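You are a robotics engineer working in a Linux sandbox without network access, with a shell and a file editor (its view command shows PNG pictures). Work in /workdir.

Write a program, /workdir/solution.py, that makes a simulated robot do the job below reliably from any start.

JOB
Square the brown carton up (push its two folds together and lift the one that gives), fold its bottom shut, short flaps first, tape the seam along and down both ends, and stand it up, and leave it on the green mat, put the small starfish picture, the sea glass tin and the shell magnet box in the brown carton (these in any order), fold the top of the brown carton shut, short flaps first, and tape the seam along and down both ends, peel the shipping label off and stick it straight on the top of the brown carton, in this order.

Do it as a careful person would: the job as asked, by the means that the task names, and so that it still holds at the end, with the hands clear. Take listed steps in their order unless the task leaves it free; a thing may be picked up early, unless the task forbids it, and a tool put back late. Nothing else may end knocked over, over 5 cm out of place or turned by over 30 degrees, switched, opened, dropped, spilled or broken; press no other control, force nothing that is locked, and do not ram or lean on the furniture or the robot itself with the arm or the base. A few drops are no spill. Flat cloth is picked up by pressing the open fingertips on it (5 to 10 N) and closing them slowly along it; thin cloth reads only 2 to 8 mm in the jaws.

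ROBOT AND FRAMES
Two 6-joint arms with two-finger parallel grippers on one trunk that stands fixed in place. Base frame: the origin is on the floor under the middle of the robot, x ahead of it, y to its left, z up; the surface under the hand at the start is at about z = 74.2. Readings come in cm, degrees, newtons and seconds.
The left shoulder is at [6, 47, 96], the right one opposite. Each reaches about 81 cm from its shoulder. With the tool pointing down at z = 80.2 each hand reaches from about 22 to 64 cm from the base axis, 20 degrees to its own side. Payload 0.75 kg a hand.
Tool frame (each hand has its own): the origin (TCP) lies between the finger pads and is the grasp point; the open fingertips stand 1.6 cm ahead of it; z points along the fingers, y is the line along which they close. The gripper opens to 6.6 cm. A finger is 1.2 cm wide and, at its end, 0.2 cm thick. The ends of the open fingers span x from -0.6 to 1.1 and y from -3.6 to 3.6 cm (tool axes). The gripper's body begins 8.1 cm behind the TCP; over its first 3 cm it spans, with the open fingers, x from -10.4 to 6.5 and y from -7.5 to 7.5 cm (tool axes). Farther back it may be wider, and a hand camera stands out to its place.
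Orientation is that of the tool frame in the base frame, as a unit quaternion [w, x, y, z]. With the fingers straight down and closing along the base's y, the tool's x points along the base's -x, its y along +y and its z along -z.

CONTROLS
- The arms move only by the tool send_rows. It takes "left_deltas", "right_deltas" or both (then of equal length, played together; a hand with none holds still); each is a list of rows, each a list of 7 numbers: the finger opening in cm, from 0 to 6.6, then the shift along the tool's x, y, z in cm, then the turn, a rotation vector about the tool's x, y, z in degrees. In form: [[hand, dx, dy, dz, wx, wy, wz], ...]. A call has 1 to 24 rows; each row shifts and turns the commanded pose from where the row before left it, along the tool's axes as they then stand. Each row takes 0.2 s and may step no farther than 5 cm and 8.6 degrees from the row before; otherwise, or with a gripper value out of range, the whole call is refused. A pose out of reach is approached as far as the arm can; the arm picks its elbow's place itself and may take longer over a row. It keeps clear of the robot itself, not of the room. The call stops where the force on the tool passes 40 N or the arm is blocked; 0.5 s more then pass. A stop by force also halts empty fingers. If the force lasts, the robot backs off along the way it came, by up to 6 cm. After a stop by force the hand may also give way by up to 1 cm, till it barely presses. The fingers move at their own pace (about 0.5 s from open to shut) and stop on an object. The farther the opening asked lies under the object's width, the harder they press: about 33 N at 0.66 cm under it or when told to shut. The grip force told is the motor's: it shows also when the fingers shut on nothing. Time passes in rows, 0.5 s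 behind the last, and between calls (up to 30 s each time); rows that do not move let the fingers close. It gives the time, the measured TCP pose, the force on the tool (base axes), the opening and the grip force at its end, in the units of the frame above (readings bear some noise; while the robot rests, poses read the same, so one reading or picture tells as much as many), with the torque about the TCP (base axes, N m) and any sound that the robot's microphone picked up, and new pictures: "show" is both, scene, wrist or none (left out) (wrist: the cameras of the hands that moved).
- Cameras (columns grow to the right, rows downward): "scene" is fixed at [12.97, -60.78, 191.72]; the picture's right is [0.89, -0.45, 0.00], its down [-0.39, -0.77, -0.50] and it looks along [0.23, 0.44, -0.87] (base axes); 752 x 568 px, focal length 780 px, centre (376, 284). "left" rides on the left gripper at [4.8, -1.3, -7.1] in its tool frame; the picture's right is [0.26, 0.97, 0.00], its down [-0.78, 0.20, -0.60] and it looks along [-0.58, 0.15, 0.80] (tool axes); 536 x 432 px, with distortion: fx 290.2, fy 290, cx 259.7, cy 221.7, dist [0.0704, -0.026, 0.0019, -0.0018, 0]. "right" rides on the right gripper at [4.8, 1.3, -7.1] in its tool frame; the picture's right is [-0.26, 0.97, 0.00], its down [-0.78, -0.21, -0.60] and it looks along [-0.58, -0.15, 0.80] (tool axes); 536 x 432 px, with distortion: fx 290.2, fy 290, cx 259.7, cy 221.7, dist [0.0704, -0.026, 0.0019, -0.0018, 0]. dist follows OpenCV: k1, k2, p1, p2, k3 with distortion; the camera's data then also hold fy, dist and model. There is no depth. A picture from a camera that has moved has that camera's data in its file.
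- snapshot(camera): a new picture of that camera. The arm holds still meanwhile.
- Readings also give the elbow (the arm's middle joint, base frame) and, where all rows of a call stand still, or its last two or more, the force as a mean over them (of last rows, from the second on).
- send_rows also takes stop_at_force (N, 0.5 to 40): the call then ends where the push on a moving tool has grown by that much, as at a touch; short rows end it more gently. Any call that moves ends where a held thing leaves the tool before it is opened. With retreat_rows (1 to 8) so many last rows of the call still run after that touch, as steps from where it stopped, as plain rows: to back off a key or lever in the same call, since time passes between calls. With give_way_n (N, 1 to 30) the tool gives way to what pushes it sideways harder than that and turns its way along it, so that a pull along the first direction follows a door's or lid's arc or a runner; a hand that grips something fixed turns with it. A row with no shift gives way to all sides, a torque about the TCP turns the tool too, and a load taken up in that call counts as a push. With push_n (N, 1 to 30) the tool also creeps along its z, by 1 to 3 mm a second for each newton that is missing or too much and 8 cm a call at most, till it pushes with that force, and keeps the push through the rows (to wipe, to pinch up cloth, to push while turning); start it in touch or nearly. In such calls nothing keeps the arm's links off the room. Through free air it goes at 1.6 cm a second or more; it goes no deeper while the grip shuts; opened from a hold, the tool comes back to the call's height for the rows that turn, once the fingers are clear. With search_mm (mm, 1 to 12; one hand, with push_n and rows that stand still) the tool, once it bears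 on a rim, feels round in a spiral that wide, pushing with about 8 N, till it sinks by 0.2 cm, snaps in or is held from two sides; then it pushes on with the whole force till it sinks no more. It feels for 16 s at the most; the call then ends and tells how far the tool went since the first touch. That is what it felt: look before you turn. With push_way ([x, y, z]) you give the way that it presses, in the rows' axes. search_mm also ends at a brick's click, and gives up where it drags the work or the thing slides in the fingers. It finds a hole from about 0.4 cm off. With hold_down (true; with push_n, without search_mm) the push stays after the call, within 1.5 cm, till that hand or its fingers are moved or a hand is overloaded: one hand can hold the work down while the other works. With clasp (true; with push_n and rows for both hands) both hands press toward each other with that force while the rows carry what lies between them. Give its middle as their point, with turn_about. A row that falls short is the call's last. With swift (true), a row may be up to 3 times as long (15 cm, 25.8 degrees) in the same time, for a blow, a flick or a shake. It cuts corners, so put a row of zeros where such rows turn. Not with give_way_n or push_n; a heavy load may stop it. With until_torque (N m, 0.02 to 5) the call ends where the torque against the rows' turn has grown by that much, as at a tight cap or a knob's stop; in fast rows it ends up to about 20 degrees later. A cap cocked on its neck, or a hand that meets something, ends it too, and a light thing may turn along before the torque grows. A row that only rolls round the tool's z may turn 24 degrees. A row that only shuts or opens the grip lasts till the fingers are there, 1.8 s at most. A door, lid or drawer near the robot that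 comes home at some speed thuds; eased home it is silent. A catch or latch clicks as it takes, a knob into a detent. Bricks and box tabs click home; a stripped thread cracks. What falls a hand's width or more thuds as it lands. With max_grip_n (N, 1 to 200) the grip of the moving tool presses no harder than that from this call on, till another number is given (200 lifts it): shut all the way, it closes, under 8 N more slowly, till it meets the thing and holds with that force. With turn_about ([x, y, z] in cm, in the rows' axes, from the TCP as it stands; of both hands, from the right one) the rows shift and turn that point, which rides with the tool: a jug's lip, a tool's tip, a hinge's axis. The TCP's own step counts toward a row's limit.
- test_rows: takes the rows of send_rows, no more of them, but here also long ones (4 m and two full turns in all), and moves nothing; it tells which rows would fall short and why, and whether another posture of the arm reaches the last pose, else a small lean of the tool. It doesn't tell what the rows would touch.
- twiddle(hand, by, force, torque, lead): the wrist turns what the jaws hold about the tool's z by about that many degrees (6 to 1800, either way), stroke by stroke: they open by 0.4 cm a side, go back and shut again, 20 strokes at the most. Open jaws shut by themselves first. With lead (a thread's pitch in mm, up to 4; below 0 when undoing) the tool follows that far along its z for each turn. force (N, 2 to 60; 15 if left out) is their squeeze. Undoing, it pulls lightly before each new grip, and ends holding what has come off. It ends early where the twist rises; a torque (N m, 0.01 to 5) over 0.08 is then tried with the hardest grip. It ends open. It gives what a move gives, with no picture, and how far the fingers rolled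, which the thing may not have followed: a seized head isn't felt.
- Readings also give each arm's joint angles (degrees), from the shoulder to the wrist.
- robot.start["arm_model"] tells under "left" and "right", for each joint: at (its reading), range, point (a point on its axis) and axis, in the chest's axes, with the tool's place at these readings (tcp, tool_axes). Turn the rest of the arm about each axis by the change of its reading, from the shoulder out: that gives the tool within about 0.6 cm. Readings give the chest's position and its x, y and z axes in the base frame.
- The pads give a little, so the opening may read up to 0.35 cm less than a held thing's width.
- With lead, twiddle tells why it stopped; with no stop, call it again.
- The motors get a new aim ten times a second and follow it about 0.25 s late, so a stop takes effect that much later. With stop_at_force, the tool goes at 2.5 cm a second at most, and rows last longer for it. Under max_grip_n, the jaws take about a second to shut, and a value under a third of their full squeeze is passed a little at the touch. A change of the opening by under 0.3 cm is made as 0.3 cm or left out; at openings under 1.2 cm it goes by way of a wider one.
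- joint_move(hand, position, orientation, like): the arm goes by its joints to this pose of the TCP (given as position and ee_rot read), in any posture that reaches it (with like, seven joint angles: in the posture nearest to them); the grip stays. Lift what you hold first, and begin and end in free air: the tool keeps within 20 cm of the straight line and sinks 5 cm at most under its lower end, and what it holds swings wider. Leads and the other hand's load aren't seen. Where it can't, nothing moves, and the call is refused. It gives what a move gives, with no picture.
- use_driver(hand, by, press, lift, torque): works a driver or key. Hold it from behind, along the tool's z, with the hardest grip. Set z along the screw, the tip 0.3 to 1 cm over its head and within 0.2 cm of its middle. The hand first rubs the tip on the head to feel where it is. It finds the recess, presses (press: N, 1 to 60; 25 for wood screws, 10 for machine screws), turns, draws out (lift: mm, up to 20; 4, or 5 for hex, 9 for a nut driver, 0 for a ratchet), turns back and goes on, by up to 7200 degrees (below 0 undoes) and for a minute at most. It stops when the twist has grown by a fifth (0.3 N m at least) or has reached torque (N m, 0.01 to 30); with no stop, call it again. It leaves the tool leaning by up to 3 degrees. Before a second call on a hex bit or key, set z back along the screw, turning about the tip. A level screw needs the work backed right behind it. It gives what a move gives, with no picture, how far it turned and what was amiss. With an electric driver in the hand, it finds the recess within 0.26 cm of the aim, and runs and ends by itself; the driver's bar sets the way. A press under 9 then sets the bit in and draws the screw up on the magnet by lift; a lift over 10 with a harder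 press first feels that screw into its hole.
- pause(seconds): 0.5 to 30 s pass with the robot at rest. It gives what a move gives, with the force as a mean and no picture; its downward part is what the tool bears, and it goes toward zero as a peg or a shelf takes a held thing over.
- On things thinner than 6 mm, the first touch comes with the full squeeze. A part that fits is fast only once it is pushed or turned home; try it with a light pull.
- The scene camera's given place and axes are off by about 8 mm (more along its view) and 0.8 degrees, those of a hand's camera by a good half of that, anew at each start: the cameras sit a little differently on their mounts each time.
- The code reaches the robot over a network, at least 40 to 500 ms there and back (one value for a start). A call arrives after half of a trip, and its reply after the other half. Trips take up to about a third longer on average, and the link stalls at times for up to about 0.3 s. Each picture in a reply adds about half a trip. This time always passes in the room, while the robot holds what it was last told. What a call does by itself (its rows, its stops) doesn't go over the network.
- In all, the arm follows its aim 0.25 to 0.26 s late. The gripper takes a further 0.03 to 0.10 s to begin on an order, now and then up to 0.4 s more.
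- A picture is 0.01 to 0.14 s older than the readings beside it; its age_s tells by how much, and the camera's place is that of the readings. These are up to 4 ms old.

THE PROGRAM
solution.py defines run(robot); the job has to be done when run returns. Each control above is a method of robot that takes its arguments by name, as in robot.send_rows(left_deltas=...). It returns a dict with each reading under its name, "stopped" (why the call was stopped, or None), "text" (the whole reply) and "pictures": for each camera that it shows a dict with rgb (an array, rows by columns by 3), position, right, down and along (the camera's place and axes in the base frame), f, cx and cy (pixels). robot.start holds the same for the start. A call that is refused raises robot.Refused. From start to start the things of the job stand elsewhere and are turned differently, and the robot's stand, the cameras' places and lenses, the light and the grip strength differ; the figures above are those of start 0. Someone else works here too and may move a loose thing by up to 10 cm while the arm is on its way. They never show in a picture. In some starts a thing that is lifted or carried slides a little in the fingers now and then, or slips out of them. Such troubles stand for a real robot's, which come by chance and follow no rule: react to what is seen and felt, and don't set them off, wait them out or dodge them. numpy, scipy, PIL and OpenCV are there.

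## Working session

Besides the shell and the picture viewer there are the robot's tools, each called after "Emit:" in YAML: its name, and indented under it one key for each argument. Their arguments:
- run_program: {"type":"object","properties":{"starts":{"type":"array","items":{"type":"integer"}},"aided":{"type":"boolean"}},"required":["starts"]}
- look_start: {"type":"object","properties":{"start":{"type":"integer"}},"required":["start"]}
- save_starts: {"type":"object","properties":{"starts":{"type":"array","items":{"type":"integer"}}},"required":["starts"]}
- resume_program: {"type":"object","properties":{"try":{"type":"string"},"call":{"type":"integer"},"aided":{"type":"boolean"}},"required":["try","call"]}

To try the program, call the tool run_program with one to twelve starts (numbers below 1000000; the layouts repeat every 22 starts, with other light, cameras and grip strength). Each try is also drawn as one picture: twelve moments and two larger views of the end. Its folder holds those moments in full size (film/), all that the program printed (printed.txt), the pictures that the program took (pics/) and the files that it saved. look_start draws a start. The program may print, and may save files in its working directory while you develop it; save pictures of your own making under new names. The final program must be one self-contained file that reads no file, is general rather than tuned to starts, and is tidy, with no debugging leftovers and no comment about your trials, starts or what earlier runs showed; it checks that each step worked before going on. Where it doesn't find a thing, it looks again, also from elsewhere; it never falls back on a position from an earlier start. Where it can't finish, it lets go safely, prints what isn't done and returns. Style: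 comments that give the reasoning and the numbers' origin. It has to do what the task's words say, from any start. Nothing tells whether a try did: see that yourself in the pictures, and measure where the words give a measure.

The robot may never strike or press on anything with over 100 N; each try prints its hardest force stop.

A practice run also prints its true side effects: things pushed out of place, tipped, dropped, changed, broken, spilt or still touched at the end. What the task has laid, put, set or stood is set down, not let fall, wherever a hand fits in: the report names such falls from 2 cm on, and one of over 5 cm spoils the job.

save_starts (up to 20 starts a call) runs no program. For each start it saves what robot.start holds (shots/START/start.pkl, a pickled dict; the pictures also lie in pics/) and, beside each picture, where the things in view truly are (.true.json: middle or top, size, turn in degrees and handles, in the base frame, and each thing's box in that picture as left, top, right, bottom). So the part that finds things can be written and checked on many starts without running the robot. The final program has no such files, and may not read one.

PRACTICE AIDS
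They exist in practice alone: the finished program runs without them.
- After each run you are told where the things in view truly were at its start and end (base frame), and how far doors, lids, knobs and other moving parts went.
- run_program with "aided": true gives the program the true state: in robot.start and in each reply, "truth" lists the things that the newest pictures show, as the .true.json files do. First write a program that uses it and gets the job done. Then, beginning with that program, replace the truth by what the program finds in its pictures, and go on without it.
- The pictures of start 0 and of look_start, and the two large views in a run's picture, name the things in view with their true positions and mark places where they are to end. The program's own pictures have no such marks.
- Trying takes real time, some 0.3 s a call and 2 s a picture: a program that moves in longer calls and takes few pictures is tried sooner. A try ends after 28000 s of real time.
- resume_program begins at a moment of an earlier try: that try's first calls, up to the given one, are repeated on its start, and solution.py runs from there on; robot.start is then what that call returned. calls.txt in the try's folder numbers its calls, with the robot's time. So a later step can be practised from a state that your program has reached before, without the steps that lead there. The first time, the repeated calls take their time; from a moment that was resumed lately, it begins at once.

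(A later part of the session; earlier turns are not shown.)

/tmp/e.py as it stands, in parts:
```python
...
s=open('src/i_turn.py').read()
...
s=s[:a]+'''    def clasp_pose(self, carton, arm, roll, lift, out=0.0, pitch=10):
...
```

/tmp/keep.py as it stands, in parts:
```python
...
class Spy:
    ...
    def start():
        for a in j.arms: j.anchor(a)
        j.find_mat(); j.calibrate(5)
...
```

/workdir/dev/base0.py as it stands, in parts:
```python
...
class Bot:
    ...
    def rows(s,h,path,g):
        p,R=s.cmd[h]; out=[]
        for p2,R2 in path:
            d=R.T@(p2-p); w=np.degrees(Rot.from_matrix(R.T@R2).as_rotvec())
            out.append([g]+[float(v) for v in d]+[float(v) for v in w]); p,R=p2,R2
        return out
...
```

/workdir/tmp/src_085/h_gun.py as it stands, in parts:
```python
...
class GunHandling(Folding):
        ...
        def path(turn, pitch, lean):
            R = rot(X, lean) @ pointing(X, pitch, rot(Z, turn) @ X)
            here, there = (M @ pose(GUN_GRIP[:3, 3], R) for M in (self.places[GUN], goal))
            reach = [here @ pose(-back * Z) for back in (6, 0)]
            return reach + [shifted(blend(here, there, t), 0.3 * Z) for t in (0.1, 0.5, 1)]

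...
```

View /workdir/tmp/m2.png

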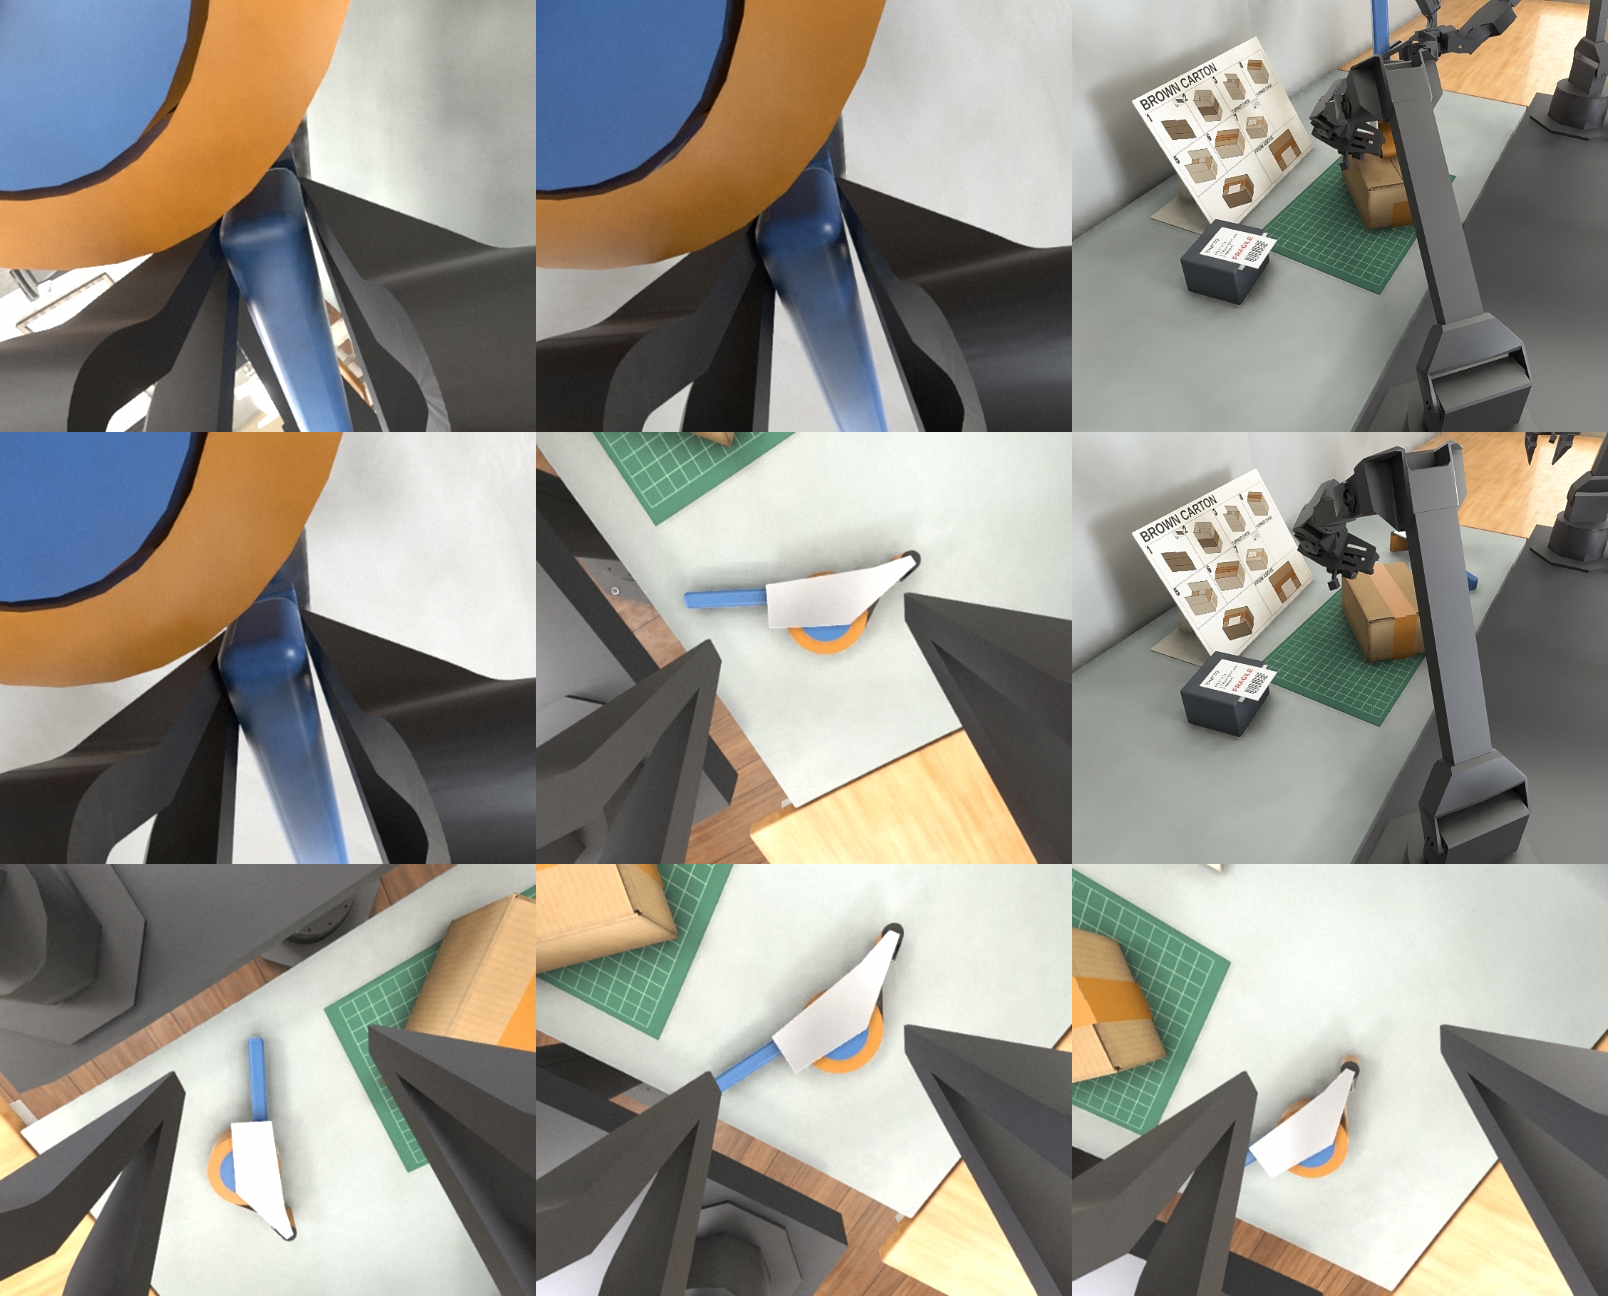

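View /workdir/tmp/m.png

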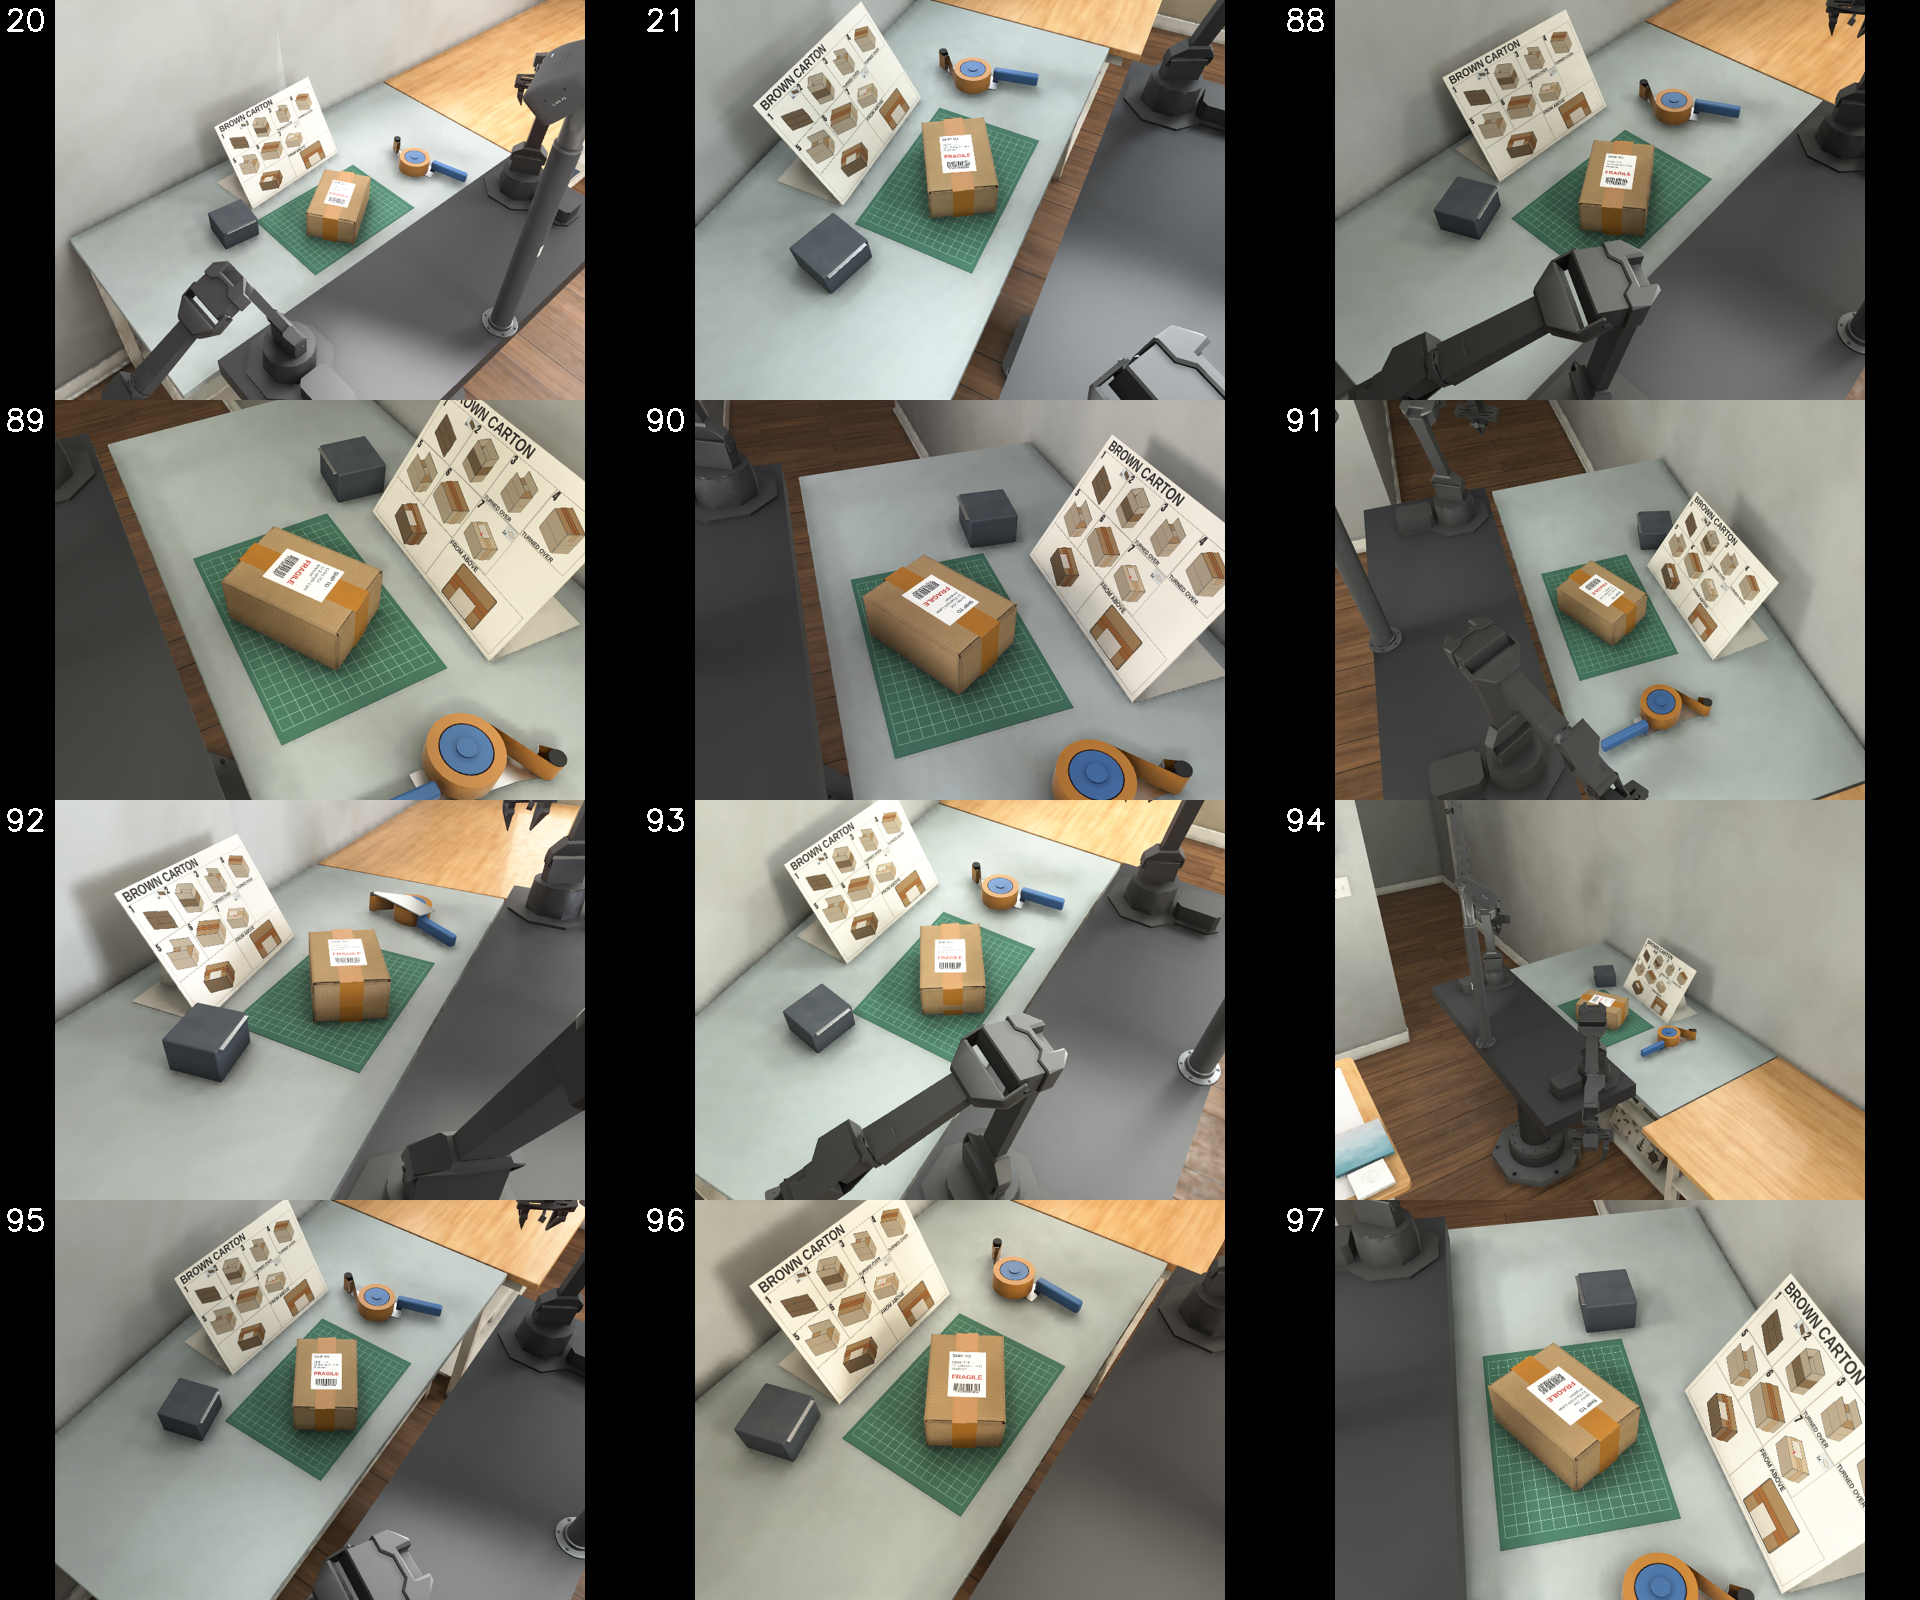

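```bash
cd /workdir; sed -n 912,936p runs/085_start92/calls.txt | cut -c1-200; cat runs/085_start92/pics/965_right.json | head -40; for s in 20 21 88 89 90 91 92 93 94 95 96 97; do echo $s: $(ls runs/085_start$s/pics/*.png | xargs -n1 basename | sed 's/.png//; s/_scene/s/; s/_left/l/; s/_right/r/' | sort -n | tr '\n' ' ' | cut -d' ' -f30-); done
```

```text
912 1733.1 s send_rows
913 1737.4 s send_rows
914 1738.5 s pause
915 1738.6 s snapshot
916 1744.5 s send_rows
917 1745.8 s joint_move
918 1749.5 s send_rows
919 1750.6 s pause
920 1750.7 s snapshot
921 1755.0 s send_rows
922 1756.1 s pause
923 1756.2 s snapshot
924 1761.6 s send_rows
925 1762.8 s pause
926 1762.9 s snapshot
927 1765.5 s send_rows
928 1766.6 s pause
929 1766.7 s snapshot
930 1772.2 s send_rows
931 1773.3 s pause
932 1773.4 s snapshot
933 1776.7 s send_rows
934 1777.8 s pause
935 1777.9 s snapshot
936 1781.2 s send_rows
{"position": [40.45, -39.12, 117.74], "right": [0.879, -0.4767, 0.011], "down": [-0.4663, -0.8546, 0.2283], "along": [-0.0994, -0.2059, -0.9735], "f": 290.2, "cx": 259.7, "cy": 221.7, "fy": 290.0, "dist": [0.0704, -0.026, 0.0019, -0.0018, 0], "model": "radial", "age_s": 0.039}20: 218r 225r 231r 237r 243s 252s 273s 280s 289r 294r 297r 321r 331r 348r 356r 359s 399r 405r 422r 429r 432s 465s 494r 506r 515s 519l 524r 533s 541s 546s 554s 561s 581s 590s 610s 615l 620l 635s 647l 651l 657l 672s 685l 691l 697l 714s 729l 740s 763s 771s 787r 803r 810r 824r 850r 858r 875r 883r 886s 924s 946r 958r 967s 971l 976r 985s 993s 1003l 1013l 1022s 1071s 1073s 1076r 1098r
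21: 196s 212s 216l 224l 229l 235l 239r 246r 251r 256r 259s 266s 286s 293s 302r 305r 332r 342r 358r 366r 369s 401s 427r 443r 451s 455l 460r 469s 477s 483s 491s 496s 504s 515s 536s 545s 567s 574l 578l 594s 607l 614l 618l 637s 650l 655l 658l 676s 689l 700s 722s 730s 747r 764r 771r 774s 809s 835r 849r 857s 860l 864r 873s 881s 893l 901l 906s 955s 957s 960r 984r
88: 208l 213l 223r 229r 234r 240r 244s 253s 277s 285s 298r 301r 327r 337r 356r 364r 367s 401s 439r 453r 460s 464l 469r 478s 486s 492s 500s 511s 533s 542s 562s 568l 571l 588s 603l 607l 613l 631s 646l 652l 656l 675s 690l 701s 721s 729s 745r 765r 773r 776s 810s 832r 847r 854s 858l 863r 872s 880s 892l 900l 910s 962s 964s 967r 990r
89: 196l 201l 211r 216r 221r 226r 232s 241s 265s 273s 287r 307r 315r 318s 351s 381r 397r 404s 407l 411r 420s 428s 434s 442s 451s 472s 481s 503s 510l 514l 531s 544l 548l 554l 572s 585l 591l 597l 614s 627l 637s 657s 665s 680r 697r 705r 708s 740s 763r 777r 784s 788l 793r 802s 810s 822l 830l 835s 884s 886s 889r
90: 159s 165s 197s 206s 222s 227l 233l 239l 246l 252l 263r 269r 274r 277r 282s 290s 311s 319s 331r 334r 361r 371r 387r 394r 398s 430s 459r 474r 482s 485l 489r 498s 506s 512s 520s 531s 553s 562s 581s 585l 589l 604s 616l 621l 625l 644s 658l 665l 671l 681l 686l 707s 720l 731s 754s 762s 779r 798r 805r 808s 840s 864r 877r 885s 888l 892r 901s 909s 919l 927l 935s 983s 985s 988r 1012r
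91: 201l 208l 218r 224r 230r 235r 239s 248s 270s 277s 289r 292r 317r 326r 342r 350r 353s 384s 414r 430r 437s 440l 444r 451s 459s 466s 474s 485s 505s 514s 536s 541l 545l 563s 576l 580l 584l 599s 614l 619l 625l 643s 658l 669s 690s 698s 713r 729r 736r 739s 778s 800r 814r 821s 825l 830r 839s 847s 858l 869l 875s 922s 924s 927r 950r
92: 217l 226l 236r 245r 250r 257r 263s 272s 295s 302s 311r 315r 318r 342r 352r 371r 379r 390r 396r 415r 421r 446r 454r 471r 478r 481s 514s 543r 559r 568s 572l 577r 587s 595s 601s 609s 619s 641s 651s 674s 679l 684l 702s 715l 718l 723l 729l 733l 739l 756s 771l 776l 782l 799s 812l 825s 848s 856s 873r 891r 898r 901s 933s 956r 965r 970s 973r 976r 979r 982r 985r 988r 992r 995r 998r 1001r 1013s 1015s 1019l 1024r 1034s 1042s 1053l 1061l 1071s 1126s 1128s 1131r 1134s 1137r 1140r 1143r 1146r 1149r 1152r 1156r 1159r 1162r 1165r 1173s 1176r 1179s 1182r 1185r 1188r 1191r 1194r 1197r 1201r 1204r 1207r 1210r 1218s 1221r 1224s 1227r 1230r 1233r 1236r 1239r 1242r 1246r 1249r 1252r 1255r
93: 208l 215l 225r 230r 236r 240r 245s 253s 273s 280s 291r 294r 320r 330r 347r 355r 358s 391s 418r 433r 440s 444l 449r 458s 466s 473s 481s 491s 514s 523s 544s 550l 554l 572s 586l 591l 597l 614s 629l 635l 639l 657s 670l 679s 699s 707s 721r 738r 745r 748s 781s 803r 817r 824s 828l 833r 841s 849s 860l 867l 871s 922s 924s 927r 953r
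94: 202l 208l 217r 220r 227r 232r 237s 248s 270s 277s 289r 292r 319r 329r 347r 355r 358s 392s 421r 438r 446s 449l 454r 466s 474s 481s 489s 498s 519s 528s 549s 556l 562l 579s 592l 598l 602l 617s 630l 635l 638l 654s 667l 678s 701s 709s 726r 746r 753r 756s 789s 815r 828r 854r 860s 864l 870r 880s 888s 900l 908l 913s 964s 966s 970r 992r
95: 209l 216r 221r 229r 234r 240s 248s 268s 275s 284r 287r 312r 322r 338r 346r 349s 382s 419r 434r 442s 445l 449r 458s 466s 473s 481s 486s 494s 502s 520s 529s 549s 555l 559l 573s 585l 591l 597l 614s 628l 633l 637l 655s 668l 679s 699s 707s 721r 737r 745r 748s 797s 821r 833r 840s 844l 849r 858s 866s 877l 885l 892s 935s 937s 940r 967r
96: 205l 213r 219r 224r 229r 237r 243s 252s 275s 283s 296r 316r 323r 327s 359s 387r 404r 411s 414l 418r 427s 435s 442s 450s 457s 465s 475s 495s 504s 526s 532l 537l 553s 565l 571l 574l 590s 602l 607l 610l 629s 644l 655s 678s 686s 702r 718r 725r 728s 761s 783r 797r 804s 808l 813r 822s 830s 840l 851l 861s 911s 913s 916r
97: 162r 173s 181s 187s 217s 224s 241s 246l 250l 256l 263l 271r 276r 283r 288r 293r 299r 304s 313s 334s 341s 353r 357r 360r 383r 392r 409r 416r 420s 453s 481r 495r 504s 507l 511r 520s 528s 535s 543s 553s 573s 582s 601s 607l 611l 628s 641l 646l 652l 670s 684l 689l 695l 712s 725l 735s 757s 765s 778r 794r 801r 804s 837s 860r 872r 881s 885l 890r 899s 907s 919l 927l 932s 980s 982s 985r 1008r
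```

```bash
cd /workdir; cat > tmp/chk.py <<'E'
import sys,glob,cv2,numpy as np,re,os
run=sys.argv[1]; rows=[]
for d in sorted(glob.glob(f'/workdir/runs/{run}_start*'),key=lambda s:int(s.split('start')[1])):
    ps=sorted(glob.glob(d+'/pics/*.png'),key=lambda p:int(os.path.basename(p).split('_')[0]))
    seq=''.join(os.path.basename(p).split('_')[1][0] for p in ps)
    ends=[m.start() for m in re.finditer('(?=slrs)',seq) if m.start()>30]
    load=[m.start() for m in re.finditer('(?=slss+r)',seq)]
    idx=[]
    for k in (ends[:1]+ends[-1:]): idx+=[k+1,k+2]
    idx.insert(2,load[-1]+1 if load else 0)
    ims=[cv2.resize(cv2.imread(ps[i]),(536,432))[20:340,60:460] for i in idx]
    ims[0]=ims[0].copy(); cv2.putText(ims[0],d.split('start')[1],(5,30),0,1,(0,0,255),2)
    while len(ims)<5: ims.append(0*ims[0])
    rows.append(np.hstack(ims))
for k in range(0,len(rows),6): cv2.imwrite(f'/workdir/tmp/c{k//6}.png',np.vstack(rows[k:k+6]))
E
python3 tmp/chk.py 085
```

```text
(no output)
```

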